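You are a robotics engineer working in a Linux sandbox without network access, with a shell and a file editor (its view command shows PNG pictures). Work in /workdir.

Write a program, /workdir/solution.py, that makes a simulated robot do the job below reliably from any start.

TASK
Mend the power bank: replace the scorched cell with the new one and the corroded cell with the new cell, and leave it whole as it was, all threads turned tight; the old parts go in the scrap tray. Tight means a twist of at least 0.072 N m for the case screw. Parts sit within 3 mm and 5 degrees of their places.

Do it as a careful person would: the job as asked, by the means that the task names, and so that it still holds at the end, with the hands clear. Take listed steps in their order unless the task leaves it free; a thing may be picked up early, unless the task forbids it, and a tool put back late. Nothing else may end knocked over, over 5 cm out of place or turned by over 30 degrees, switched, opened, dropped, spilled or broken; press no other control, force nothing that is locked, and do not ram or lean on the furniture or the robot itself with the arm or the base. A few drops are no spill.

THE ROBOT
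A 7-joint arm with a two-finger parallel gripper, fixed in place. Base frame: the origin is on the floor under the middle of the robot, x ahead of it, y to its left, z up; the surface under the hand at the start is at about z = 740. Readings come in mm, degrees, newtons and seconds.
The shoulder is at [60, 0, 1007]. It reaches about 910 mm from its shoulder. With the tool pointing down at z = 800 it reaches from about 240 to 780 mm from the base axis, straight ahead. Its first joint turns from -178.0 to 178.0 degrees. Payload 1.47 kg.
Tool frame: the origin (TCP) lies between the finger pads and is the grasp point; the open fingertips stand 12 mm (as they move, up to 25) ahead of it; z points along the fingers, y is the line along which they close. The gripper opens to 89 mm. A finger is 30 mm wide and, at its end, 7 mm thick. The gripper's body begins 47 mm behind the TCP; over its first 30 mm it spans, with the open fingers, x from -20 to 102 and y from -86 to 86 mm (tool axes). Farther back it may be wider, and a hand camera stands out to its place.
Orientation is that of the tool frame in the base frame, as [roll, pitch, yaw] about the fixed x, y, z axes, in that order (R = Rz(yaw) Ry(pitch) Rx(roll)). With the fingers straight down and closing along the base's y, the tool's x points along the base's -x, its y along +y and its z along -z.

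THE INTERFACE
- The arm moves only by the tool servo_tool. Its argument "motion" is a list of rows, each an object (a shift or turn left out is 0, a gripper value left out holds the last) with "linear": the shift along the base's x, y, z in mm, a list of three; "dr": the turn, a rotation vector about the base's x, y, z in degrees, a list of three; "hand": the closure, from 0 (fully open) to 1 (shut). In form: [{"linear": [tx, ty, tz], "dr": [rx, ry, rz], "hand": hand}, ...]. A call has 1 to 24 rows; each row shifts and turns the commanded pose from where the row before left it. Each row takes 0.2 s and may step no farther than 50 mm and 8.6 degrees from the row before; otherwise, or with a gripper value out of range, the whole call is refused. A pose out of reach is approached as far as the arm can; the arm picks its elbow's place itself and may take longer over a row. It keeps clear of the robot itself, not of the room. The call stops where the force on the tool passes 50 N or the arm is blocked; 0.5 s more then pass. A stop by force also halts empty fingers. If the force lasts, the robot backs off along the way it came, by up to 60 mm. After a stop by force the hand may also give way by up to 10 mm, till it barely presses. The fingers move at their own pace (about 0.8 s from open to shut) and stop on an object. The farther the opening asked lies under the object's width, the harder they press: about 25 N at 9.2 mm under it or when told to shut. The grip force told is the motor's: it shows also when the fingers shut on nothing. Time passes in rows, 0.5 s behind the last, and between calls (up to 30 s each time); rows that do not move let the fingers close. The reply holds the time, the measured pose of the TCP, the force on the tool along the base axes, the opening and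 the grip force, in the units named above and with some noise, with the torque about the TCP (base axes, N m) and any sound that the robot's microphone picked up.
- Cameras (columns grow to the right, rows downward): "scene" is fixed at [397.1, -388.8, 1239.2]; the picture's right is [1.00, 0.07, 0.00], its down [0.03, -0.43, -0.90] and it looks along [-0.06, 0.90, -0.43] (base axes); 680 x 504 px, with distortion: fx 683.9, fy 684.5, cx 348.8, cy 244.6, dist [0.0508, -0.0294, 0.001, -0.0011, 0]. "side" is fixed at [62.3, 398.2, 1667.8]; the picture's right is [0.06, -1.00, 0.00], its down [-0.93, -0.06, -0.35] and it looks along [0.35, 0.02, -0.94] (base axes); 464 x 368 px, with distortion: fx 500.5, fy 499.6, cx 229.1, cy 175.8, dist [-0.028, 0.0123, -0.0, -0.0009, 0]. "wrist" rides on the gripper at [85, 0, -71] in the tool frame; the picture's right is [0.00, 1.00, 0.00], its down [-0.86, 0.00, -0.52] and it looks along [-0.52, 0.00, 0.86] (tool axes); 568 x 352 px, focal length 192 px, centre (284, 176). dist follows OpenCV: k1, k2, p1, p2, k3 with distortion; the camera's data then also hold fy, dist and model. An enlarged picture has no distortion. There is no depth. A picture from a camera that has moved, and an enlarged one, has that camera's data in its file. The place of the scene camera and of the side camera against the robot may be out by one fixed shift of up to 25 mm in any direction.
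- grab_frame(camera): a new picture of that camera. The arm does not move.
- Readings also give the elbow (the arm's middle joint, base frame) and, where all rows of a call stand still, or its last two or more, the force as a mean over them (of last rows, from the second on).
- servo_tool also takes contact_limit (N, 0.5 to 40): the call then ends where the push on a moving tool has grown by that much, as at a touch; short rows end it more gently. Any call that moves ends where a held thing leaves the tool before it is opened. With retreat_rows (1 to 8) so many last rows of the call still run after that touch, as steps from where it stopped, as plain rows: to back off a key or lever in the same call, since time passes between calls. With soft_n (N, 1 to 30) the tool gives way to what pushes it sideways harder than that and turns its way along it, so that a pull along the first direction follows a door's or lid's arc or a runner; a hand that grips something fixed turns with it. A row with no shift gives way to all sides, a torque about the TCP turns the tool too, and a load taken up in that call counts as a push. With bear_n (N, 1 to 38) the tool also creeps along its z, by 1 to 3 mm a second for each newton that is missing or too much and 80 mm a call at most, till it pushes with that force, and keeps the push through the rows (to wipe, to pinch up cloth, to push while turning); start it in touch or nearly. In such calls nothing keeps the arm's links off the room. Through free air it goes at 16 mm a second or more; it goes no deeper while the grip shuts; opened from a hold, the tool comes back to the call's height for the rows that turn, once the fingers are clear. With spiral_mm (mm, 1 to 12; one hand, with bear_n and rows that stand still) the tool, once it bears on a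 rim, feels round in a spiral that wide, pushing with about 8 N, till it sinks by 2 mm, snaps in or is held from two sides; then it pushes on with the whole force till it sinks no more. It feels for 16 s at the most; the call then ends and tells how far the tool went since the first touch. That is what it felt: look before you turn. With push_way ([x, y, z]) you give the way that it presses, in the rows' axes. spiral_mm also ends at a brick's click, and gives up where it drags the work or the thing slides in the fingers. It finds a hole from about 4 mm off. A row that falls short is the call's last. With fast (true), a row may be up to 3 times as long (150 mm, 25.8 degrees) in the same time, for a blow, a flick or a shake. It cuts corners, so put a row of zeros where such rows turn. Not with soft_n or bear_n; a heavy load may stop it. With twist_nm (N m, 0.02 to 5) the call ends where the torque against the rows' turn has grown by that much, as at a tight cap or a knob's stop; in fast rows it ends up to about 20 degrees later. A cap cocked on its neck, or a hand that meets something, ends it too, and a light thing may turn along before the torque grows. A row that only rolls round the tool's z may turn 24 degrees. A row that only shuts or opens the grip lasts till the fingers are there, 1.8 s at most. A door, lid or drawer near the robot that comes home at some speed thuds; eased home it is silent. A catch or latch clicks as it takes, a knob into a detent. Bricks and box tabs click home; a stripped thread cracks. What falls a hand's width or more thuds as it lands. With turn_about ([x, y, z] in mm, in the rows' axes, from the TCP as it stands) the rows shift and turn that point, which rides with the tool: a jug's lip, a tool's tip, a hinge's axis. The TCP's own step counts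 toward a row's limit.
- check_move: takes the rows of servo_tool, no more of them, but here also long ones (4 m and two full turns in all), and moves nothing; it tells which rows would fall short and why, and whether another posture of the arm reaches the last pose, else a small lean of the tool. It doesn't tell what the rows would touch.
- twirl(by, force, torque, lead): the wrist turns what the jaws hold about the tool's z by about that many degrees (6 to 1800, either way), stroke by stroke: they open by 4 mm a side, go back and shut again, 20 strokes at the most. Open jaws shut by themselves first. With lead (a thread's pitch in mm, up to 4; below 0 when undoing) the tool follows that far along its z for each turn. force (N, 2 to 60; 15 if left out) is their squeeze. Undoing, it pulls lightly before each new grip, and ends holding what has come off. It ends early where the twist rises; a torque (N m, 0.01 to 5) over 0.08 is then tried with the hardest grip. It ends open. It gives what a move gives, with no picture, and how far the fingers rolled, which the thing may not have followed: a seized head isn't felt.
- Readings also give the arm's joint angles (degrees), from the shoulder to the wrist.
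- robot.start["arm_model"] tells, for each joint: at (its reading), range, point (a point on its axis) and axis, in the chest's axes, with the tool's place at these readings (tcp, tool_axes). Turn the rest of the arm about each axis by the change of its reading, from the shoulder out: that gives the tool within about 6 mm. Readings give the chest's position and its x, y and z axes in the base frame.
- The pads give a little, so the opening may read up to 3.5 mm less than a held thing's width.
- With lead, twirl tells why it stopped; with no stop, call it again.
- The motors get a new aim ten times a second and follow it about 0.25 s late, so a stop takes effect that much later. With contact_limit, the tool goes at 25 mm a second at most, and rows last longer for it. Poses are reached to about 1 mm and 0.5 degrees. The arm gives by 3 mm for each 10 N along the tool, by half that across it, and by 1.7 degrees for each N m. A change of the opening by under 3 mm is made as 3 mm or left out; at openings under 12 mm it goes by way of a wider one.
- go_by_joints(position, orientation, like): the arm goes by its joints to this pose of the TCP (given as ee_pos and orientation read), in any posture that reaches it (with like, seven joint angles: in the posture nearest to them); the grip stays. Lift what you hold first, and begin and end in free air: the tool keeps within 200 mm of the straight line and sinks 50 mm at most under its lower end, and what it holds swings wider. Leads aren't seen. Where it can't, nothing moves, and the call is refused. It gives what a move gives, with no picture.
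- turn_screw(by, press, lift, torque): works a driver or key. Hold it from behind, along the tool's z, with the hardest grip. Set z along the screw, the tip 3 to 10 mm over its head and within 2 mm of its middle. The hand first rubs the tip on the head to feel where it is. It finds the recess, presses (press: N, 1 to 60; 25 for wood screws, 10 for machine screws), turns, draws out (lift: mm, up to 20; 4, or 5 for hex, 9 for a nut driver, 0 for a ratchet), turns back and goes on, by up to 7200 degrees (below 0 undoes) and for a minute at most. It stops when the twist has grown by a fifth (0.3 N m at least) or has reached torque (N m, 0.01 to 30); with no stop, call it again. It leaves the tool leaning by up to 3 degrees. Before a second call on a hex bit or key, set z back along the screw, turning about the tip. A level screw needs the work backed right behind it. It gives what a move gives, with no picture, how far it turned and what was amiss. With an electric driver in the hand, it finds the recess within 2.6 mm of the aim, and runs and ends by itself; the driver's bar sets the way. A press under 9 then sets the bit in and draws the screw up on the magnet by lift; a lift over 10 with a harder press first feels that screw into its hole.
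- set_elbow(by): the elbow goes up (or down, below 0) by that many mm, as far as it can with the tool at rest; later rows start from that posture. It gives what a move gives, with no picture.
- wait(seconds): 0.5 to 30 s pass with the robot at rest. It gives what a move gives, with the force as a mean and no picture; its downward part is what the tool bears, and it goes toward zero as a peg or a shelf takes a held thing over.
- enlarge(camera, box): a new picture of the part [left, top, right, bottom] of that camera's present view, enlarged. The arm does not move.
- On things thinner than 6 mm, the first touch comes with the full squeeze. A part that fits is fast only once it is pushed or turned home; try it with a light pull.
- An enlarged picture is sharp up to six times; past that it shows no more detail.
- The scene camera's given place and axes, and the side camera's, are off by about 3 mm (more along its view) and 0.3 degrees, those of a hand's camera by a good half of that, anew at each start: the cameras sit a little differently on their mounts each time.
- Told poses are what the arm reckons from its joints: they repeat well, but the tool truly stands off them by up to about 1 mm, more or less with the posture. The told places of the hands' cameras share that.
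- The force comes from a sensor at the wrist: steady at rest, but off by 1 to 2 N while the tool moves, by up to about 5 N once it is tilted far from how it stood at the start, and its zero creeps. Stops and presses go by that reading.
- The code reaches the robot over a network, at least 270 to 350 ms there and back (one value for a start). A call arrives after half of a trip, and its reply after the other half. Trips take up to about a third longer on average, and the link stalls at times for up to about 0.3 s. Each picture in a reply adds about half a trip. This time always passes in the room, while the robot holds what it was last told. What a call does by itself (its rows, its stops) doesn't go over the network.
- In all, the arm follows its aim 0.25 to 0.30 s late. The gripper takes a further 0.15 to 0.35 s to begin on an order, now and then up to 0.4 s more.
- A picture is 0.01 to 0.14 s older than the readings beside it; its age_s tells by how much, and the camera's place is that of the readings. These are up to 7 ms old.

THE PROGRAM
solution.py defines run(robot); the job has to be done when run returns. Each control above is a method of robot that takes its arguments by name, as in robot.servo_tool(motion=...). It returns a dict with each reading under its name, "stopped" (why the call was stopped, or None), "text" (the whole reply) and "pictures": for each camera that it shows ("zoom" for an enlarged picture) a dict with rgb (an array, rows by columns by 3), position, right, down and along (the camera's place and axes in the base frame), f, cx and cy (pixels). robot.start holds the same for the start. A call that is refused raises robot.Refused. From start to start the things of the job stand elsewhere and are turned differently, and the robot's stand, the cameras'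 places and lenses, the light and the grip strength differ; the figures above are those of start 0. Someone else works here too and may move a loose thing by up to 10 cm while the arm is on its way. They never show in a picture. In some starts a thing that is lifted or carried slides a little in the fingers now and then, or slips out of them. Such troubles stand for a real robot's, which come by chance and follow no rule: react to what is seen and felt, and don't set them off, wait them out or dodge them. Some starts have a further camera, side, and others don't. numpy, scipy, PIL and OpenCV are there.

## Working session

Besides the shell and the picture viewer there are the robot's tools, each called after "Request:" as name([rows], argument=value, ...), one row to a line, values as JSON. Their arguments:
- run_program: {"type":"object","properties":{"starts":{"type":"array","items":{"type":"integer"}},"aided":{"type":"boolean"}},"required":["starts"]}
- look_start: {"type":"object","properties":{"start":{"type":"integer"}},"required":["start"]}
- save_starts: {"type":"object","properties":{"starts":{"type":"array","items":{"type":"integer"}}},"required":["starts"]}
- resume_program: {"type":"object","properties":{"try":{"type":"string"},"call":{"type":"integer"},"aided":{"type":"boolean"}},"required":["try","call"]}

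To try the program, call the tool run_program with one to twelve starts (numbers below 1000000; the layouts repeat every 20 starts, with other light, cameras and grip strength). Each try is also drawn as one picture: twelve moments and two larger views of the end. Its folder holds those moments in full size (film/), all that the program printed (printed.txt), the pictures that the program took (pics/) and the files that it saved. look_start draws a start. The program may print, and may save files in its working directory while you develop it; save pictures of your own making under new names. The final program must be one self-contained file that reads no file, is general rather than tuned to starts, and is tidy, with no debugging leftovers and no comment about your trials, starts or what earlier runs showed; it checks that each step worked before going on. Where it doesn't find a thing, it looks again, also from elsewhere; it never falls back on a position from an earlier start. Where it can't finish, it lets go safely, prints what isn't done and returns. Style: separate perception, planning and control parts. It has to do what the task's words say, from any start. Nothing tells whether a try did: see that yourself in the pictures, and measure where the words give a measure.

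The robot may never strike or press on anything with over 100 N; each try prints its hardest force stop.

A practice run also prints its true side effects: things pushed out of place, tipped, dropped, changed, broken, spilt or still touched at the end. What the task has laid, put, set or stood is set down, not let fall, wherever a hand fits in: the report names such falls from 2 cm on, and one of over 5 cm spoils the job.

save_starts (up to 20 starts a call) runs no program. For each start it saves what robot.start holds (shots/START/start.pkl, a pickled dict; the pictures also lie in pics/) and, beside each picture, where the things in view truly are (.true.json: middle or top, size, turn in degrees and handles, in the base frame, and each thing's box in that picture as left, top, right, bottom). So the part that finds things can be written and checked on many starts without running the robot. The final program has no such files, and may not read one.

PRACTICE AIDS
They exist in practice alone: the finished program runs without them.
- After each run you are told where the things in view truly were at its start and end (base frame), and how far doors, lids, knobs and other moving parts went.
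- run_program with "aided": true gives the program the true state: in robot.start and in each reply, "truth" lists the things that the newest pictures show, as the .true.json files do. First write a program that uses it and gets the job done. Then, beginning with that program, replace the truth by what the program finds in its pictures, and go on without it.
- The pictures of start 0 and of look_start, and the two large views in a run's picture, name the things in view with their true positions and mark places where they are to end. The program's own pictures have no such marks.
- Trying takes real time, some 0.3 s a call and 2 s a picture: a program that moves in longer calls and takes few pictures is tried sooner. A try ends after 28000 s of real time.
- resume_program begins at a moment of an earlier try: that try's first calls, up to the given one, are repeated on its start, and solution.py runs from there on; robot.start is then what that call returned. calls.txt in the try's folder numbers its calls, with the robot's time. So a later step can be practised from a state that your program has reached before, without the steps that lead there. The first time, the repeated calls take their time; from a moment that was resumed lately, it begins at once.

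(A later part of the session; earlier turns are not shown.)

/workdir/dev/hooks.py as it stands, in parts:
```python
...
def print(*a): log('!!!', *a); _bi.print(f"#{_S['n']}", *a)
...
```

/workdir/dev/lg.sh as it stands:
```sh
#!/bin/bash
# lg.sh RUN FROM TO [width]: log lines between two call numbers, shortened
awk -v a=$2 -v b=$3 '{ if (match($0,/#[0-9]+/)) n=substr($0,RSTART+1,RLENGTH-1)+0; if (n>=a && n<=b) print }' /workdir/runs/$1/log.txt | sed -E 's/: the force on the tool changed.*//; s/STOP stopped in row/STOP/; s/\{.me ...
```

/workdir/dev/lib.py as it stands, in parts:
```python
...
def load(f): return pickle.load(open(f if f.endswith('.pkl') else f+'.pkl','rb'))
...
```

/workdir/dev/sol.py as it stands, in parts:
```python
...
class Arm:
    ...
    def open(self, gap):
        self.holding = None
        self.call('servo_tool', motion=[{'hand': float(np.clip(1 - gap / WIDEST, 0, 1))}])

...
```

```bash
cd /workdir && grep -n "#52[4-9]\|#53[0-2]" runs/038_start66/log.txt | cut -c1-900 | head -40; cat dev/hooks.py
```

```text
660:#524 1269s go<look_at_case<mount [  0.4  -60.22 150.4 ] y89.8 t[-0.1  0. ] F [ 0.4 -1.2 -0.3] T [0.184, 0.057, 0.01] g 27.5 0.1 q7 118  
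661:  #525 pic v126 look_at_case<mount<close_case f 422
665:#526 1273s go<take<pick [295.51 -98.82 145.6 ] y173.0 t[ 0.1 -0.4] F [-0.1 -0.8  0. ] T [0.113, 0.0, 0.02] g 24.8 0.0 q7 35  {'out of reach, approached as far as the arm can': 'row 12 (row 12: joint 6 at its end (1 is at the shoulder); short by 25.0 mm and 7.0 degrees)'}
666:  #527 pic v127 sight<take<pick f 559
669:#528 1274s take<pick<mount [296.14 -98.89 145.8 ] y173.4 t[-0.  -0.4] F [ 0.1 -0.7  0. ] T [0.099, 0.028, 0.0] g 24.8 0.1 q7 35  {'out of reach, approached as far as the arm can': 'row 1 (row 1: joint 6 at its end (1 is at the shoulder); short by 24.0 mm and 7.0 degrees)'}
670:#529 1278s take<pick<mount [ 312.69 -102.42   86.2 ] y178.2 t[-0.3 -0.4] F [ 0.1 -1.3  0.2] T [0.177, 0.021, 0.02] g 24.8 0.0 q7 29  {'out of reach, approached as far as the arm can': 'row 14 (row 14: joint 1, 6 at its end (1 is at the shoulder); short by 6.0 mm and 0.0 degrees)'}
671:#530 1280s take<pick<mount [ 312.27 -101.99   77.5 ] y178.2 t[-0.3 -0.5] F [ 0.2 -0.9 -0.3] T [0.134, 0.035, 0.01] g 24.8 0.0 q7 24  
672:#531 1281s take<pick<mount [ 315.94 -102.7    39.9 ] y179.4 t[-0.3 -0.1] F [-0.1 -0.5 -0.2] T [0.085, 0.0, 0.02] g 24.8 0.0 q7 27  {'out of reach, approached as far as the arm can': 'row 2 (row 2: joint 1 at its end (1 is at the shoulder); short by 13.0 mm and 1.0 degrees)'}
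673:#532 1283s open<shut<grasp [ 316.3  -102.91   40.3 ] y179.3 t[-0.3 -0.1] F [ 0.1 -1.3  0.4] T [0.191, 0.021, 0.01] g 0.0 22.4 q7 27  
import sys as _sys, pickle as _pickle, time as _time, os as _os, traceback as _tb, builtins as _bi
np.set_printoptions(suppress=True, precision=2, linewidth=220)
_LOG = open('log.txt', 'a'); _S = {'n': 0, 'pic': 0, 'job': None, 't': 0}
def log(*a): _bi.print(*a, file=_LOG, flush=True)
def print(*a): log('!!!', *a); _bi.print(f"#{_S['n']}", *a)
def _frame():
    return _S['bench'].fixture if 'bench' in _S else Pose()
def loc(p):
    if isinstance(p, Pose):
        q = _frame().inv() * p; up = q.R[:, 2] * np.sign(q.R[2, 2])
        return f"{np.round(q.p, 2)} y{q.yaw:.1f} t{np.round(np.degrees(np.arcsin(up[:2])), 1)}"
    return np.round(_frame().inv()(p), 2)
def _who(skip=2):
    f = _sys._getframe(skip); names = []
    while f and len(names) < 12:
        if not f.f_code.co_name.startswith(('_', '<')): names.append(f.f_code.co_name)
        f = f.f_back
    names = [n for n in names if n not in ('call', 'follow', 'run', 'fit_pose', 'mend', 'travel', 'move', 'view', 'close', 'wide', 'step', 'persist')]
    return '<'.join(names[:3])
class _Robot:
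    def __init__(s, r): s._r = r; s.start = r.start; s.Refused = r.Refused
    def __getattr__(s, name):
        def _call(**k):
            r = getattr(s._r, name)(**k); _S['n'] += 1
            known = {'stopped','text','t','ee_pos','orientation','contact_force','ft_torque','finger_gap','grip_force','joint angles','elbow',"joints allow a turn about the tool's z of",'chest position','chest axes','truth','pictures', 'mean force'}
            if 'ee_pos' in r and name not in ('grab_frame', 'enlarge'):
                tool = Pose(r['ee_pos'], Rotation.from_euler('xyz', r['orientation'], degrees=True).as_matrix()); _S['t'] = r['t']
                log(f"#{_S['n']} {r['t']:.0f}s {_who()}", loc(tool), 'F', np.round(_frame().R.T @ r['contact_force'], 1), 'T', np.round(_frame().R.T @ r['ft_torque'], 3).tolist(), 'g', r['finger_gap'], r['grip_force'], 'q7', round(r['joint angles'][6]),
                    ('STOP ' + r['stopped'][:100]) if r['stopped'] else '', {a: b for a, b in r.items() if a not in known and not a.startswith('stopped')} or '')
                if name == 'turn_screw': log('   text:', r['text'].split('ee_pos')[0][:300].replace('\n', ' | '), '...', r['text'][-200:].replace('\n', ' | '))
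            elif name == 'check_move': log(f"#{_S['n']} check", r['text'][:200].replace('\n', ' '))
            _S['reply'] = r
            return r
        return _call
def _raw(o):
    if isinstance(o, Pose): return ('Pose', o.p, o.R)
    if isinstance(o, Box): return ('Box', _raw(o.pose), o.low, o.high)
    if isinstance(o, (Part, Bench)): return (type(o).__name__, {k: _raw(v) for k, v in o.__dict__.items() if k != 'table' or _S.get('table')})
    if isinstance(o, list): return [_raw(q) for q in o]
    return o
_view_init = View.__init__
def _vi(self, picture, camera, white=None, boxes=(), tool=None):
    _view_init(self, picture, camera, white, boxes, tool); _S['pic'] += 1; self.name = f"v{_S['pic']:03d}"
    j = _S['job']; c = j and j.carrier; e = j and j.scout and j.scout.eyes
    if 'bench' in _S and _S['bench'].table and not _os.path.exists('table.pkl'): _pickle.dump(_S['bench'].table, open('table.pkl', 'wb'))
    _pickle.dump(dict(picture=dict(picture), camera=_raw(camera), white=white, boxes=_raw(list(boxes)), tool=_raw(tool), bench=_raw(_S.get('bench')), held=_raw(c and c.held), who=_who(), n=_S['n'],
                      eyes=e and (e.errors, e.mount, e.white), kinds=j and j.kinds), open(self.name + '.pkl', 'wb'))
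    log(f"  #{_S['n']} pic", self.name, _who(), 'f', round(self.f))
View.__init__ = _vi
_fit0 = fit
def fit(place, sigma, reaches):
    x, share = _fit0(place, sigma, reaches); ims = {}
    if _who().startswith(('find_held', 'find_fallen')): _S.setdefault('shares', []).append(round(share, 2)); return x, share
    for view, camera, pose, outline, boxes in place(x):
        im = ims.setdefault(view.name, np.clip(view.rgb * 150, 0, 255).astype(np.uint8)[:, :, ::-1].copy())
        P = pose(outline.points)
        for p in view.project(P[view.shows(P, boxes)], camera): cv2.circle(im, tuple(np.round(p * 16).astype(int)), 8, (0, 0, 255), -1, cv2.LINE_AA, 4)
    for n, im in ims.items(): cv2.imwrite(f"{n}_{_who().split('<')[0]}.jpg", im)
    log('  fit', _who(), list(ims), 'x', x, 'share %.2f' % share)
    return x, share
_search0 = search
def search(view, *a, **k):
    r = _search0(view, *a, **k); log('  search', _who(), view.name, [(round(s, 2), loc(p)) for s, p in r]); return r
_job_init, _bench_init = Job.__init__, Bench.__init__
def _ji(self, robot): _S['job'] = self; _job_init(self, robot)
def _bi_(self, f): _S['bench'] = self; _bench_init(self, f)
Job.__init__, Bench.__init__ = _ji, _bi_
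def truth(*names):
    r = _S['job'].arm.robot._r.grab_frame(camera='scene'); _S['n'] += 1
    for t in r.get('truth', []):
        if 'centre' in t and any(n in t['name'] for n in names): log('   TRUTH', t['name'], loc(t['centre']), t['size'], t['yaw'], t['tilt'], t['foot_top_z'])
_run0 = run
def run(robot):
    try: _run0(_Robot(robot))
    except Exception: log(_tb.format_exc()); _bi.print(_tb.format_exc()[-600:])
    log('END', _S['t'])
    if 'bench' in _S:
        for p in _S['bench'].parts: log('   part', p.name, np.round(p.middle, 1), loc(p.pose))
def _spy(name):
    f = globals()[name]
    def _g(*a, **k):
        r = f(*a, **k); show = lambda r: loc(r) if isinstance(r, Pose) else ('hold', np.round(r.tool.p, 1), round(r.tool.tilt)) if isinstance(r, Hold) else [show(q) for q in r] if isinstance(r, (list, tuple)) else r
        log('  >', name, show(r)); return r
    globals()[name] = _g
for _n in ('cell_kinds', 'find_cap', 'find_tip', 'choose_hold', 'find_resting', 'find_tray', 'find_case'): _spy(_n)
def _draw(view, part, pose, tag):
    im = np.clip(view.rgb * 150, 0, 255).astype(np.uint8)[:, :, ::-1].copy()
    if pose:
        P = pose(part.outline(pose.inv()(view.camera.p)).points)
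        for p in view.project(P[view.shows(P)]): cv2.circle(im, tuple(np.round(p * 16).astype(int)), 8, (0, 0, 255), -1, cv2.LINE_AA, 4)
    cv2.imwrite(f"{view.name}_{tag}.jpg", im)
_held0, _fallen0, _spot0 = find_held, find_fallen, spot_part
def find_held(view, part, held, boxes):
    _S['shares'] = []; r = _held0(view, part, held, boxes); _draw(view, part, r and view.tool * r, 'held')
    log('  > held', r and (loc(view.tool * r), 'moved %.1f' % np.abs(part.skin(r) - part.skin(held)).max()), sorted(_S['shares'])[-3:]); return r
def find_fallen(views, part, near, bench):
    _S['shares'] = []; r = _fallen0(views, part, near, bench)
    for v in views: _draw(v, part, r, 'fallen')
    log('  > fallen', r and (loc(r), np.round(r((0, 0, part.height / 2))).tolist(), np.round(_frame().R.T @ r.R[:, 2], 2).tolist()), _S['shares']); return r
def spot_part(views, part, *a):
    r = _spot0(views, part, *a); log('  > spots', [(round(s, 2), np.round(loc(p((0, 0, part.height / 2)))).tolist()) for s, p in r[:3]]); return r
def _spym(cls, name):
    f = getattr(cls, name)
    def _g(self, *a, **k):
        r = f(self, *a, **k); log('  >', name, r); return r
    setattr(cls, name, _g)
_spym(Screws, 'height')
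```

```bash
cd /workdir && ls runs/038_start66 | grep -v "^v[0-9]" ; sed -n 520,535p runs/038_start66/calls.txt | cut -c1-250; grep -l "out of reach" runs/*/log.txt; grep -c "out of reach" runs/0[23]*/log.txt | grep -v ":0"; dev/lg.sh 038_start70 170 445 200 | grep -v "circle<\|pic v" | grep -n "DROP\|!!!\|fallen\|choose_hold\|spots\|grasp\|release" | cut -c1-220 | head -70
```

```text
calls.txt
film
film.png
log.txt
pics
printed.txt
solution.py
table.pkl
520 1260.8 s enlarge
521 1262.2 s servo_tool
522 1266.2 s servo_tool
523 1266.5 s enlarge
524 1268.7 s servo_tool
525 1269.1 s enlarge
526 1272.7 s servo_tool
527 1273.0 s enlarge
528 1274.5 s servo_tool
529 1278.3 s servo_tool
530 1279.8 s servo_tool
531 1281.1 s servo_tool
532 1282.8 s servo_tool
533 1284.4 s servo_tool
534 1286.8 s servo_tool
535 1288.1 s servo_tool
runs/014_start12/log.txt
runs/014_start14/log.txt
runs/014_start6/log.txt
runs/019_start3/log.txt
runs/037_start56/log.txt
runs/038_start61/log.txt
runs/038_start63/log.txt
runs/038_start66/log.txt
runs/038_start70/log.txt
runs/038_start71/log.txt
runs/037_start56/log.txt:1
runs/038_start61/log.txt:12
runs/038_start63/log.txt:2
runs/038_start66/log.txt:64
runs/038_start70/log.txt:3
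runs/038_start71/log.txt:58
2:#171 375s open<shut<grasp [-18.78 -0.68 69.8] y-179.8 t[13.9 0.1] F [0.1 0.3 -0.3] Tz -0.05 g 16.0 26.9 
6:DROP scorched cell 18 36 [-146.62 2.19 42.01] y-18.1 t[-0. -0.]
7:!!! The scorched cell: injected drop.
10: > spots [(0.55, [-146.0, -3.0, 38.0]), (0.33, [-182.0, -103.0, 83.0]), (0.22, [-173.0, -147.0, 56.0])]
13: > spots [(-0.05, [-50.0, -0.0, 67.0])]
14: > fallen None [0.38, 0.3]
15: > spots [(0.9, [-147.0, -2.0, 32.0])]
16: fit find_resting<find_fallen<find_fallen ['v029', 'v030', 'v031', 'v032'] x [-0.09 -0.07 0.01 -0. -0. 0.] share 0.99
18: > fallen ('[-145.63 -3.33 0.01] y0.0 t[-0. -0.]', [308.0, 500.0, 773.0], [-0.0, -0.0, 1.0]) [0.99, 0.98]
23: > choose_hold [('hold', array([2.9, -0. , 59.6]), 14), '[-145.63 -3.33 0.01] y0.0 t[-0. -0.]', '[-258.55 148.2 2.01] y-90.0 t[0. 0.]']
30:#212 476s open<shut<grasp [-142.68 -3.42 59.8] y-179.7 t[14.1 -0.] F [0.1 -0.1 -0.1] Tz -0.07 g 16.0 26.8 
39:#219 493s open<release<put [-258.26 144.79 61.7] y89.9 t[0.2 -14.1] F [0.1 0.1 0.] Tz 0.01 g 27.7 0.1 
40:#220 495s release<put<scrap [-258.48 145.15 109.8] y89.9 t[0.2 -14.1] F [0.1 0.2 -0.3] Tz 0.0 g 27.7 0.0 
47: > choose_hold [('hold', array([-0., -0., 60.]), 0), '[219.87 -29. 3.99] y-90.0 t[0. 0.]', '[-21.42 -0.28 10.01] y0.4 t[0. 0.]']
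54:#230 512s open<shut<grasp [220.49 -28.77 64.] y89.8 t[0.1 -0.3] F [-0.1 0.1 0.2] Tz -0.01 g 16.0 27.2 
58:DROP new cell 9 22 [142.53 -38.37 42.] y-60.9 t[0. -0.]
59:!!! The new cell: injected drop.
62: > spots [(0.97, [165.0, -65.0, 9.0])]
63: > spots [(1.0, [164.0, -64.0, 10.0])]
64: > fallen ('[140.87 -41.11 8.55] y-44.6 t[45.4 -44.6]', [485.0, 239.0, 749.0], [0.71, -0.7, 0.0]) [0.93, 0.92]
68: > choose_hold None
69: > choose_hold None
70: > choose_hold [('hold', array([-19.4, 0. , 17.]), 90), '[140.87 -41.11 8.55] y-44.6 t[45.4 -44.6]', '[397.23 11.87 7.92] y-45.0 t[45. -45.]']
75:#260 585s open<shut<grasp [152.74 -52.96 28.1] y-44.6 t[-0.3 0.4] F [-0.3 -0.1 -0.4] Tz -0.01 g 16.0 27.2 
83:#268 604s open<release<set_down [409.51 -0.07 27.7] y-45.0 t[-0.2 0.1] F [-0.1 -0.1 -0.1] Tz -0.01 g 27.7 0.1 
84:#269 606s release<set_down<pick [409.52 0.07 55.4] y-45.0 t[-0.2 0.1] F [-0. -0.4 -0.4] Tz 0.0 g 27.7 0.0 
85: > spots [(0.97, [421.0, -11.0, 9.0])]
86: > spots [(1.0, [420.0, -11.0, 10.0])]
87: > fallen ('[397.45 12.14 8.43] y134.4 t[-45.1 44.9]', [704.0, 96.0, 748.0], [0.71, -0.71, -0.0]) [0.94, 0.94]
88: > choose_hold None
89: > choose_hold [('hold', array([22.6, 0. , 55.2]), 45), '[397.45 12.14 8.43] y-45.6 t[-45.1 44.9]', '[420.21 -11.11 -0.08] y-90.0 t[0. 0.]']
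94:#294 672s open<shut<grasp [436.37 -26.81 30.8] y135.1 t[30.3 -30.] F [-0.3 -0.4 -0.5] Tz -0.14 g 16.0 26.6 
103:#303 698s open<release<set_down [420.23 -33.41 54.5] y-89.9 t[-0.1 -45.1] F [-0.4 -0.1 -0.2] Tz -0.01 g 28.1 0.1 
104:#304 700s release<set_down<pick [420.3 -33.2 113.6] y-89.9 t[-0.1 -45.1] F [-0.4 -0.4 -0.2] Tz 0.0 g 28.1 0.1 
105: > spots [(0.82, [420.0, -9.0, 27.0])]
106: > spots [(0.85, [420.0, -10.0, 25.0])]
107: > fallen ('[420.61 -9.72 61.43] y-80.5 t[-0. -0.]', [705.0, 96.0, 769.0], [0.0, 0.0, -1.0]) [0.81, 0.81]
108: > choose_hold None
109: > choose_hold None
110: > choose_hold [('hold', array([-22.6, -0. , 9.8]), 45), '[420.61 -9.72 61.43] y99.5 t[-0. -0.]', '[302.56 -109.85 7.92] y0.0 t[90. 0.]']
116:#328 761s open<shut<grasp [424.76 -32.01 51.6] y-80.4 t[6.6 -44.2] F [-0. -0.7 -0.1] Tz -0.02 g 16.0 26.9 
124:#336 779s open<release<set_down [314.43 -109.1 31.1] y-0.2 t[-48.6 -0.2] F [0.2 0.1 0.] Tz 0.12 g 28.1 0.1 
125:#337 781s release<set_down<pick [314.57 -109.1 59.3] y-0.3 t[-48.6 -0.2] F [0. 0. 0.] Tz 0.13 g 28.1 0.1 
126: > spots [(0.89, [335.0, -106.0, 11.0])]
127: > spots [(0.9, [334.0, -106.0, 6.0])]
128: > fallen ('[367.8 -105.6 8.96] y179.7 t[-89.7 0.2]', [577.0, 89.0, 749.0], [-1.0, 0.0, 0.0]) [0.97, 0.97]
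129: > choose_hold None
130: > choose_hold None
131: > choose_hold [('hold', array([19.4, 0. , 48.]), 90), '[367.8 -105.6 8.96] y-0.3 t[-89.7 0.2]', '[397.23 11.87 7.92] y163.9 t[45. -45.]']
136:#362 847s open<shut<grasp [319.68 -105.3 28.3] y-0.3 t[0.4 0.1] F [0.1 -0.1 -0.4] Tz 0.01 g 16.0 26.3 
144:#370 866s open<release<set_down [432.43 -22.84 29.5] y135.0 t[3. -2.9] F [-0. -0.4 0.] Tz 0.01 g 27.7 0.1 
145:#371 867s release<set_down<pick [432.07 -23.19 56.4] y135.0 t[3. -2.9] F [0.1 -0.6 -0.4] Tz 0.0 g 27.7 0.0 
146: > spots [(0.97, [418.0, -13.0, 9.0])]
147: > spots [(1.0, [418.0, -13.0, 10.0])]
148: > fallen ('[395.21 9.59 8.94] y-18.7 t[45.1 -44.9]', [701.0, 96.0, 749.0], [0.71, -0.71, 0.0]) [0.95, 0.95]
149:!!! The new cell: there is no way to grip it.
152: > spots [(0.97, [418.0, -13.0, 9.0])]
153: > spots [(0.99, [419.0, -13.0, 10.0])]
154: > fallen ('[395.15 9.76 9.02] y57.8 t[-45.1 44.9]', [701.0, 96.0, 749.0], [0.71, -0.71, -0.0]) [0.95, 0.94]
158: > choose_hold None
159: > choose_hold [('hold', array([22.6, 0. , 55.2]), 45), '[395.15 9.76 9.02] y-122.2 t[-45.1 44.9]', '[416.67 -14.64 -0.08] y-90.0 t[0. 0.]']
164:#417 983s open<shut<grasp [434.67 -29.21 30.9] y135.0 t[30.3 -29.9] F [0. 0. -0.5] Tz -0.08 g 16.0 26.5 
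173:#426 1008s open<release<set_down [417.25 -36.94 55.3] y-90.0 t[-0.2 -45.1] F [-0.3 0.1 -0.6] Tz 0.01 g 27.7 0.0 
174:#427 1011s release<set_down<pick [416.69 -36.51 113.6] y-89.9 t[-0.1 -45.1] F [-0.6 0. -0.5] Tz -0.02 g 27.7 0.0 
175: > spots [(0.82, [418.0, -14.0, 27.0])]
176: > spots [(0.85, [417.0, -14.0, 26.0])]
177: fit find_resting<find_fallen<find_fallen ['v098', 'v099', 'v100', 'v101'] x [-0.1 -0.06 0.01 0. 0. 0.] share 0.97
179: > fallen ('[417.58 -13.65 0.01] y0.0 t[0. -0.]', [700.0, 96.0, 773.0], [0.0, -0.0, 1.0]) [0.84, 0.98]
180: > choose_hold [('hold', array([-0., -0., 60.]), 0), '[417.58 -13.65 0.01] y0.0 t[0. -0.]', '[-21.21 -0.48 10.01] y0.3 t[0. 0.]']
```

```bash
cd /workdir && dev/lg.sh 038_start70 160 200 220 | cut -c1-220; cat runs/038_start70/printed.txt | tail -20; grep -n "cell_kinds" runs/038_start70/log.txt; grep -n "find_case<" runs/038_start70/log.txt | cut -c1-120
```

```text
#160 355s go<look_at_case<open_case [0.34 -60.07 150.] y90.4 t[0.1 0.1] F [0.4 0.4 -0.6] Tz -0.02 g 26.1 0.0 
 #161 pic v017 look_at_case<open_case f 420
 fit find_case<look_at_case<open_case ['v017'] x [-0.12 -0.1 0. 0. 0. 0.34] share 0.74
 > find_case [-0.06 -0.08 0.] y0.3 t[0. 0.]
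#162 358s go<look_at_cells<open_case [0.17 -0.46 150.1] y90.4 t[0.1 0.2] F [-0.1 0.4 -0.4] Tz -0.02 g 26.1 0.0 
 #163 pic v018 look_at_cells<open_case f 731
 > cell_kinds ['good', 'scorched', 'good', 'corroded', 'good']
#164 361s go<look_at_tray<scrap [-253.11 72.09 239.7] y89.9 t[-0.2 0.] F [0.1 0.6 -0.5] Tz -0.01 g 26.1 0.1 
 #165 pic v019 glance_at_tray<look_at_tray<scrap f 192
 search find_tray<glance_at_tray<look_at_tray v019 [(0.83, '[-279.56 158.79 24.] y149.8 t[0. 0.]')]
 fit find_tray<glance_at_tray<look_at_tray ['v019'] x [-1.49 -1.67 0.01 0. -0. -0.68] share 1.00
 > find_tray [-277.44 159.48 0.01] y-30.9 t[0. 0.]
 > choose_hold [('hold', array([2.9, -0. , 59.6]), 14), '[-21.26 -0.2 10.] y0.3 t[0. 0.]', '[-258.55 148.2 2.01] y-90.0 t[0. 0.]']
#166 366s go<take<pick [-10.37 -0.49 117.4] y-179.4 t[14.3 0.3] F [0.1 0.4 -0.5] Tz -0.04 g 28.9 0.1 
 #167 pic v020 sight<take<pick f 1065
 fit find_resting<sight<take ['v020'] x [-0.15 -0.01 0. -0. 0. -0.] share 0.98
 > find_resting [-21.36 -0.32 10.] y0.3 t[0. 0.]
#168 368s take<pick<scrap [-10.3 -0.42 117.7] y-179.4 t[14.3 0.3] F [0.3 0.3 -0.5] Tz -0.05 g 28.9 0.0 
#169 372s take<pick<scrap [-17.72 -0.61 72.1] y-179.8 t[13.9 0.1] F [0.2 0.5 -0.5] Tz -0.05 g 28.9 0.0 
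#170 373s take<pick<scrap [-18.78 -0.68 69.7] y-179.9 t[13.9 0.] F [0.1 0.4 -0.4] Tz -0.05 g 28.9 0.1 
#171 375s open<shut<grasp [-18.78 -0.68 69.8] y-179.8 t[13.9 0.1] F [0.1 0.3 -0.3] Tz -0.05 g 16.0 26.9 
#172 376s rise<take<pick [-18.43 -0.47 76.7] y-179.8 t[13.9 0.1] F [-0.2 0.5 -1.] Tz -0.06 g 16.0 26.7 
#173 381s scrap<replace [-137.1 -7.46 101.9] y166.8 t[13.7 -3.4] F [-0.1 0.5 -0.4] Tz -0.04 g 16.0 26.8 
#174 382s scrap<replace [-158.45 19.68 101.5] y152.7 t[12.6 -6.3] F [0. 0.1 -0.7] Tz -0.05 g 22.6 0.1 
DROP scorched cell 18 36 [-146.62 2.19 42.01] y-18.1 t[-0. -0.]
!!! The scorched cell: injected drop.
#175 384s open<let_go<scrap [-158.59 19.54 101.7] y152.8 t[12.6 -6.4] F [0.1 0.4 -0.4] Tz -0.04 g 28.1 0.0 
#176 386s rise<let_go<scrap [-158.87 19.4 145.] y152.8 t[12.6 -6.4] F [-0.1 0.5 -0.5] Tz -0.04 g 28.1 0.1 
#177 388s go<circle<suspects [-159.08 19.76 147.1] y152.8 t[12.6 -6.4] F [0.1 0.5 -0.6] Tz -0.04 g 28.1 0.0 
#178 390s go<circle<suspects [-205.54 20.68 159.8] y-180.0 t[0.2 0.] F [-0.1 0.4 -0.3] Tz -0.02 g 88.5 0.2 
 #179 pic v021 circle<suspects<hunt f 192
#180 395s go<circle<suspects [-160.7 -24.01 160.1] y-90.2 t[-0.3 0.1] F [-0.3 0.6 -0.2] Tz -0.02 g 88.5 0.1 
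 #181 pic v022 circle<suspects<hunt f 192
#182 401s go<circle<suspects [-129.21 8.14 159.9] y79.4 t[0.2 0.3] F [-0.1 0.4 -0.3] Tz -0.02 g 88.5 0.0 
#183 404s go<circle<suspects [-115.66 20.76 159.9] y0.1 t[0.2 0.2] F [0.2 0.4 -0.1] Tz -0.02 g 88.5 0.0 
 #184 pic v023 circle<suspects<hunt f 192
#185 409s go<circle<suspects [-160.57 65.94 159.5] y89.9 t[-0.1 0.1] F [0.1 0.2 -0.2] Tz -0.01 g 88.5 0.1 
 #186 pic v024 circle<suspects<hunt f 192
 > spots [(0.55, [-146.0, -3.0, 38.0]), (0.33, [-182.0, -103.0, 83.0]), (0.22, [-173.0, -147.0, 56.0])]
#187 415s go<circle<hunt [-66.3 0.03 160.3] y-180.0 t[-0.2 -0.] F [0.1 0.1 -0.5] Tz -0.01 g 88.5 0.0 
 #188 pic v025 circle<hunt<scrap f 792
#189 420s go<circle<hunt [-21.32 -44.8 160.] y-90.1 t[0.1 -0.1] F [0. 0.1 -0.2] Tz -0.01 g 88.5 0.1 
 #190 pic v026 circle<hunt<scrap f 791
#191 426s go<circle<hunt [10.52 -13.14 159.7] y79.1 t[0. 0.1] F [0.1 0.6 -0.1] Tz -0.03 g 88.5 0.0 
#192 429s go<circle<hunt [23.43 -0.17 159.9] y0.0 t[-0.1 0.1] F [-0.1 0.1 -0.4] Tz -0.02 g 88.5 0.0 
 #193 pic v027 circle<hunt<scrap f 792
#194 434s go<circle<hunt [-21.19 44.72 159.8] y89.8 t[-0.1 -0.1] F [0.1 0.3 -0.2] Tz -0.02 g 88.5 0.1 
 #195 pic v028 circle<hunt<scrap f 791
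 fit find_resting<hunt<scrap ['v025', 'v026', 'v027', 'v028'] x [0.41 0.3 0. -0. -0. -0.] share 0.28
 > find_resting None
 > spots [(-0.05, [-50.0, -0.0, 67.0])]
 > fallen None [0.38, 0.3]
#196 439s go<circle<hunt [-190.76 -3.27 159.7] y-179.9 t[0. -0.1] F [0.2 0.2 -0.4] Tz -0.02 g 88.5 0.1 
 #197 pic v029 circle<hunt<scrap f 803
#198 444s go<circle<hunt [-146.28 -47.74 160.] y-90.3 t[-0.2 -0.2] F [-0.1 0.2 -0.1] Tz -0.02 g 88.5 0.1 
 #199 pic v030 circle<hunt<scrap f 810
#200 450s go<circle<hunt [-113.3 -15.67 160.3] y79.2 t[0.3 -0.1] F [-0.1 0.4 -0.1] Tz -0.01 g 88.5 0.1 
#174 The scorched cell: injected drop.
#233 The new cell: injected drop.
#390 The new cell: there is no way to grip it.
#475 The corroded cell: injected drop.
#509 The new cell: injected drop.
#556 Stopped: the cells in the case seem to be ['good', 'good', None, 'good', 'good']. Not done: closing the case, tightening the screws, the last check.
195:  > cell_kinds ['good', 'scorched', 'good', 'corroded', 'good']
701:  > cell_kinds ['good', 'good', None, 'good', 'good']
705:  > cell_kinds ['good', 'good', None, 'good', 'good']
709:  > cell_kinds ['good', 'good', None, 'good', 'good']
191:  fit find_case<look_at_case<open_case ['v017'] x [-0.12 -0.1   0.    0.    0.    0.34] share 0.74
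285:  fit find_case<look_at_case<mount ['v037'] x [-0.16 -0.07  0.    0.   -0.    0.01] share 0.77
326:  fit find_case<look_at_case<mount ['v047'] x [ 0.11 -0.22  0.    0.    0.    0.01] share 0.83
516:  fit find_case<look_at_case<mount ['v092'] x [ 0.1  -0.01  0.   -0.    0.   -0.09] share 0.58
629:  fit find_case<look_at_case<mount ['v115'] x [-0.14 -0.31  0.    0.   -0.   -0.13] share 0.57
674:  fit find_case<look_at_case<mount ['v125'] x [-0.07 -0.1   0.   -0.   -0.   -0.1 ] share 0.64
```

View /workdir/runs/038_start70/film.png

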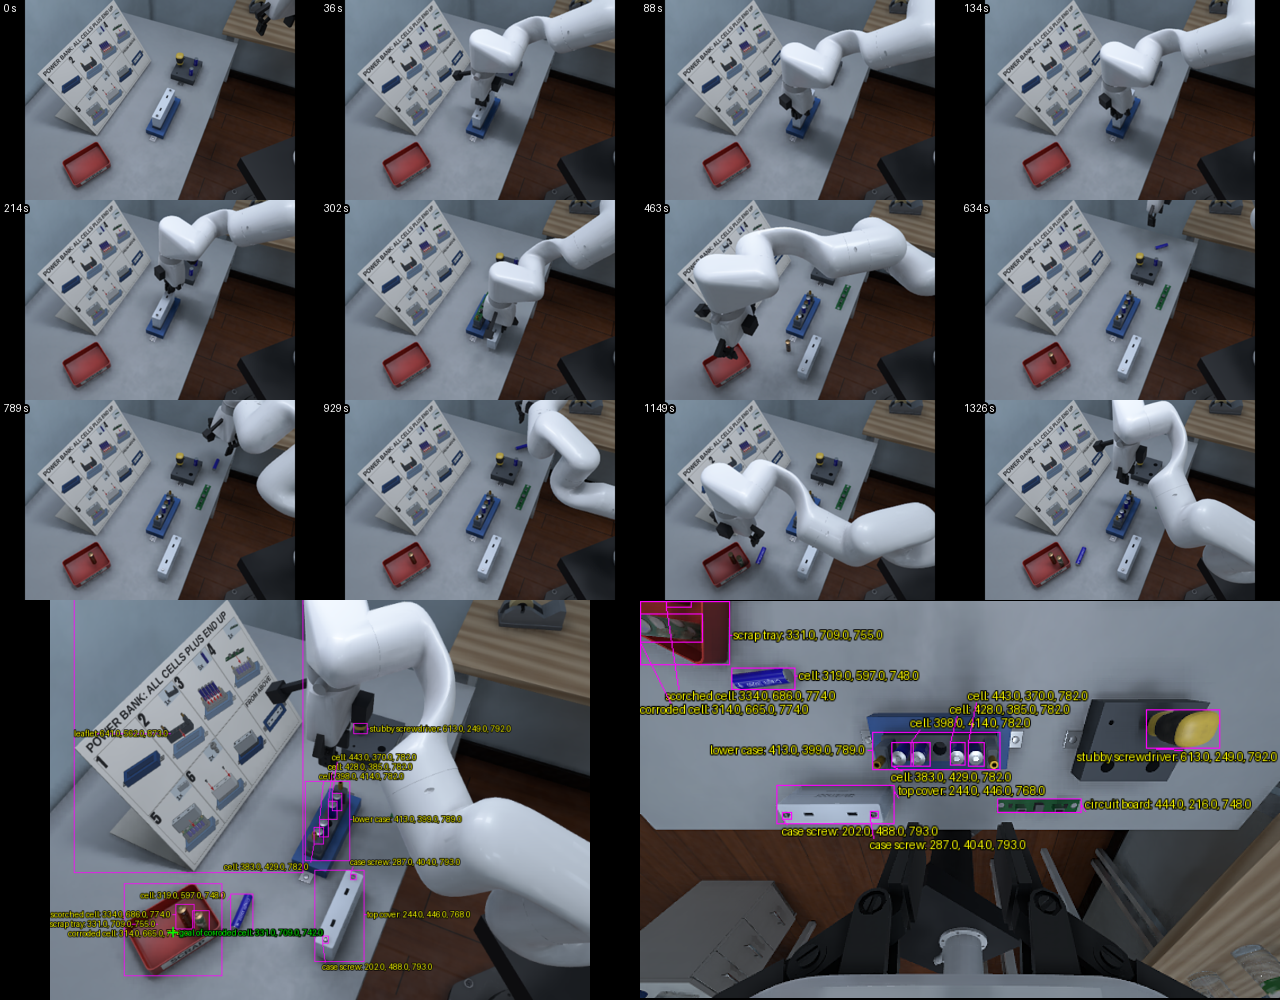

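```bash
cd /workdir && for r in 037_start56 038_start61 038_start63 038_start70 038_start71; do echo == $r; grep "out of reach" runs/$r/log.txt | sed -E "s/ F \[.*q7/ q7/; s/'out of reach, approached as far as the arm can'//; s/\(1 is at the shoulder\)//; s/ +/ /g" | cut -c1-210 | head -9; done; cat dev/util.py | head -60; python3 - <<'E'
import pickle
d=pickle.load(open('/workdir/shots/0/start.pkl','rb'))
print([k for k in d]); print(d['arm_model']); print(d["joints allow a turn about the tool's z of"] if "joints allow a turn about the tool's z of" in d else None)
E
```

```text
== 037_start56
#36 1018s carry<with_driver<go_on [241.09 -65.03 122.8 ] y-94.7 t[ -3. -40.7] q7 -176 {: 'row 17 (row 17: joint 7 at its end ; short by 4.0 mm and 5.0 degrees)'}
== 038_start61
#201 445s scrap<replace [-180.43 84.27 72.9 ] y56.6 t[ 8.2 12.5] q7 36 {: 'row 8 (row 8: the arm is stretched; short by 8.0 mm and 0.0 degrees)'}
#205 451s lower<put<scrap [-180.64 83.91 72.5 ] y57.0 t[ 8. 12.6] q7 36 {: 'row 7 (row 7: the arm is stretched; short by 3.0 mm and 0.0 degrees)'}
#206 452s lower<put<scrap [-180.71 83.98 72.1 ] y57.0 t[ 8. 12.6] q7 36 {: 'row 1 (row 1: the arm is stretched; short by 31.0 mm and 0.0 degrees)'}
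#210 461s lower<put<scrap [-180.78 84.9 73.4 ] y57.0 t[ 8.1 12.4] q7 36 {: 'row 6 (row 6: the arm is stretched; short by 7.0 mm and 0.0 degrees)'}
#211 462s lower<put<scrap [-181.14 84.27 72.8 ] y57.0 t[ 8. 12.5] q7 36 {: 'row 1 (row 1: the arm is stretched; short by 30.0 mm and 0.0 degrees)'}
#213 483s spiral<lower<put [-184.88 85.34 60.7 ] y56.6 t[ 8.2 12.3] q7 37 {: 'row 3 (row 3: the arm is stretched; short by 0.0 mm and 0.0 degrees)', 'the tool went since the first touch': [-2.6, 3.9, 0.0]}
#216 488s lower<put<scrap [-180.22 83.35 73.2 ] y57.0 t[ 8.1 12.7] q7 36 {: 'row 6 (row 6: the arm is stretched; short by 12.0 mm and 0.0 degrees)'}
#217 489s lower<put<scrap [-180.15 83.13 72.9 ] y57.0 t[ 8.1 12.8] q7 36 {: 'row 1 (row 1: the arm is stretched; short by 31.0 mm and 0.0 degrees)'}
#219 510s spiral<lower<put [-179.16 82.99 60.8 ] y55.7 t[ 8.3 12.4] q7 37 {: 'row 3 (row 3: the arm is stretched; short by 0.0 mm and 0.0 degrees)', 'the tool went since the first touch': [0.0, -1.3, 0.0]}
== 038_start63
#453 1097s go<take<pick [259.52 -31.99 145.4 ] y-103.7 t[-0.1 -0.2] q7 -175 {: 'row 22 (row 22: joint 7 at its end ; short by 9.0 mm and 6.0 degrees)'}
#469 1139s go<circle<suspects [197.87 -80.64 160.3 ] y-93.4 t[ 0.2 -0.3] q7 -176 {: 'row 12 (row 12: joint 7 at its end ; short by 2.0 mm and 4.0 degrees)'}
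== 038_start70
#306 706s go<circle<suspects [386.34 -17.47 158.6 ] y-156.9 t[-10.9 -5.1] q7 176 {: 'row 14 (row 14: joint 7 at its end ; short by 3.0 mm and 6.0 degrees)'}
#323 746s go<take<pick [421.03 20.4 158.6 ] y63.6 t[3.1 6.1] q7 -20 {: 'row 5 (row 5: the arm is stretched; short by 2.0 mm and 5.0 degrees)'}
#429 1016s go<circle<suspects [383.22 -19.72 157.8 ] y-156.7 t[-10.6 -4.6] q7 175 {: 'row 14 (row 14: joint 7 at its end ; short by 3.0 mm and 6.0 degrees)'}
== 038_start71
#398 973s go<circle<suspects [417.41 -82.74 160.6 ] y-15.0 t[-0. -0.5] q7 -132 {: 'row 11 (row 11: joint 6 at its end ; short by 8.0 mm and 8.0 degrees)'}
#400 978s go<circle<suspects [397.83 -56.5 160.7 ] y-146.8 t[-0.9 0. ] q7 -3 {: 'row 17 (row 17: joint 6 at its end ; short by 2.0 mm and 4.0 degrees)'}
#401 980s go<circle<suspects [391.47 -49.71 159.9 ] y177.5 t[-0.9 0.2] q7 32 {: 'row 5 (row 5: joint 6 at its end ; short by 2.0 mm and 4.0 degrees)'}
#407 992s go<circle<hunt [418.54 -79.49 160.9 ] y-11.6 t[-1.1 -0.4] q7 -137 {: 'row 11 (row 11: joint 6 at its end ; short by 5.0 mm and 4.0 degrees)'}
#409 996s go<circle<hunt [408.93 -69.3 160.1 ] y-66.8 t[-1.4 0.6] q7 -82 {: 'row 8 (row 8: joint 6 at its end ; short by 3.0 mm and 8.0 degrees)'}
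#410 998s go<circle<hunt [401.29 -62.23 159.8 ] y-105.8 t[-1.5 1.3] q7 -44 {: 'row 6 (row 6: joint 6 at its end ; short by 3.0 mm and 8.0 degrees)'}
#418 1014s go<circle<suspects [418.11 -80.34 160.3 ] y-14.7 t[-0.7 -0.3] q7 -132 {: 'row 11 (row 11: joint 6 at its end ; short by 6.0 mm and 7.0 degrees)'}
#420 1018s go<circle<suspects [405.25 -66.47 159.8 ] y-88.3 t[-0.8 0.4] q7 -60 {: 'row 10 (row 10: joint 6 at its end ; short by 2.0 mm and 4.0 degrees)'}
#421 1021s go<circle<suspects [396.98 -56.5 161.4 ] y-142.3 t[-0.8 0.2] q7 -9 {: 'row 8 (row 8: joint 6 at its end ; short by 3.0 mm and 8.0 degrees)'}
import sys,pickle,glob,os; sys.path.insert(0,'/workdir/dev')
import numpy as np,cv2
from scipy.spatial.transform import Rotation
np.set_printoptions(suppress=True,precision=2,linewidth=170)
def draw(view,items,up=1):
    im=cv2.resize(np.clip(view.rgb*140,0,255).astype(np.uint8)[:,:,::-1].copy(),None,fx=up,fy=up,interpolation=cv2.INTER_CUBIC)
    for pose,outline,boxes in items:
        P=pose(outline.points); k=view.shows(P,boxes)
        for p in view.project(P[k]): cv2.circle(im,tuple(np.round(((p+.5)*up-.5)*16).astype(int)),10,(0,0,255),-1,cv2.LINE_AA,4)
    return im
def cook(o,ns):
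    if isinstance(o,list): return [cook(q,ns) for q in o]
    if isinstance(o,tuple) and o and isinstance(o[0],str):
        if o[0]=='Pose': return ns['Pose'](o[1],o[2])
        if o[0]=='Box': return ns['Box'](cook(o[1],ns),o[2],o[3])
        c=ns[o[0]]; x=c.__new__(c); x.__dict__.update({k:cook(v,ns) for k,v in o[1].items()})
        if o[0]!='Bench':
            x.__dict__.setdefault('rested',x.pose); x.__dict__.setdefault('lost',False)
            if x.__dict__.get('colour') in ('brown','teal'): x.colour='dull'
        return x
    return o
def ldv(f):
    d=pickle.load(open(f,'rb'))
    if 'camera' not in d:
        import sol_old as sol
        return sol.View(d['picture'],d['white'],d['mount'],d['tool'] and sol.Pose(*d['tool']),d['gap'])
    import sol; ns=sol.__dict__
    v=sol.View(d['picture'],cook(d['camera'],ns),d['white'],cook(d['boxes'],ns),cook(d['tool'],ns))
    v.bench=cook(d['bench'],ns); v.held=cook(d['held'],ns); v.who=d['who']; v.n=d['n']; v.name=os.path.basename(f)[:-4]
    t=os.path.dirname(f)+'/table.pkl'
    if v.bench and os.path.exists(t): v.bench.table=pickle.load(open(t,'rb'))
    return v
def pics(who,runs='02[1-9]_*'):
    """saved views whose log line has this text"""
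    import re
    for d in sorted(glob.glob('/workdir/runs/'+runs)):
        if not os.path.exists(d+'/log.txt'): continue
        for m in re.finditer(r'pic (v\d+) (\S+)',open(d+'/log.txt').read()):
            if re.search(who,m[2]):
                v=ldv(f'{d}/{m[1]}.pkl'); v.run=os.path.basename(d); yield v
def loc(v,p):
    q=v.bench.fixture.inv()*p; up=q.R[:,2]
    return f"{np.round(q.p,1)} y{q.yaw:.1f} up{np.round(up,2)}"
['stopped', 'text', 't', 'ee_pos', 'orientation', 'contact_force', 'ft_torque', 'finger_gap', 'grip_force', 'joint angles', 'elbow', 'chest position', 'chest axes', 'pictures', 'arm_model']
{'at': [47.75, 2.48, 0.73, 100.11, -0.04, 77.41, -131.49], 'range': [[-175.0, 175.0], [-116.0, 118.0], [-175.0, 175.0], [-3.0, 181.0], [-175.0, 175.0], [-95.0, 178.0], [-175.0, 175.0]], 'point': [[60.0, 0.0, 0.0], [60.0, 0.0, 0.0], [68.5, 9.4, 292.7], [103.3, 48.7, 290.5], [336.1, 311.6, 291.5], [336.1, 311.6, 291.5], [386.5, 368.5, 194.5]], 'axis': [[0.0, 0.0, 1.0], [-0.7402, 0.6724, 0.0], [0.0291, 0.032, 0.9991], [-0.7487, 0.6629, 0.0006], [0.6469, 0.7308, -0.2179], [-0.7488, 0.6628, -0.0001], [0.0002, 0.0, -1.0]], 'slides': [False, False, False, False, False, False, False], 'tcp': [386.5, 368.5, 44.7], 'tool_axes': [[-1.0, 0.0004, -0.0002], [0.0004, 1.0, 0.0], [0.0002, 0.0, -1.0]]}
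None
```

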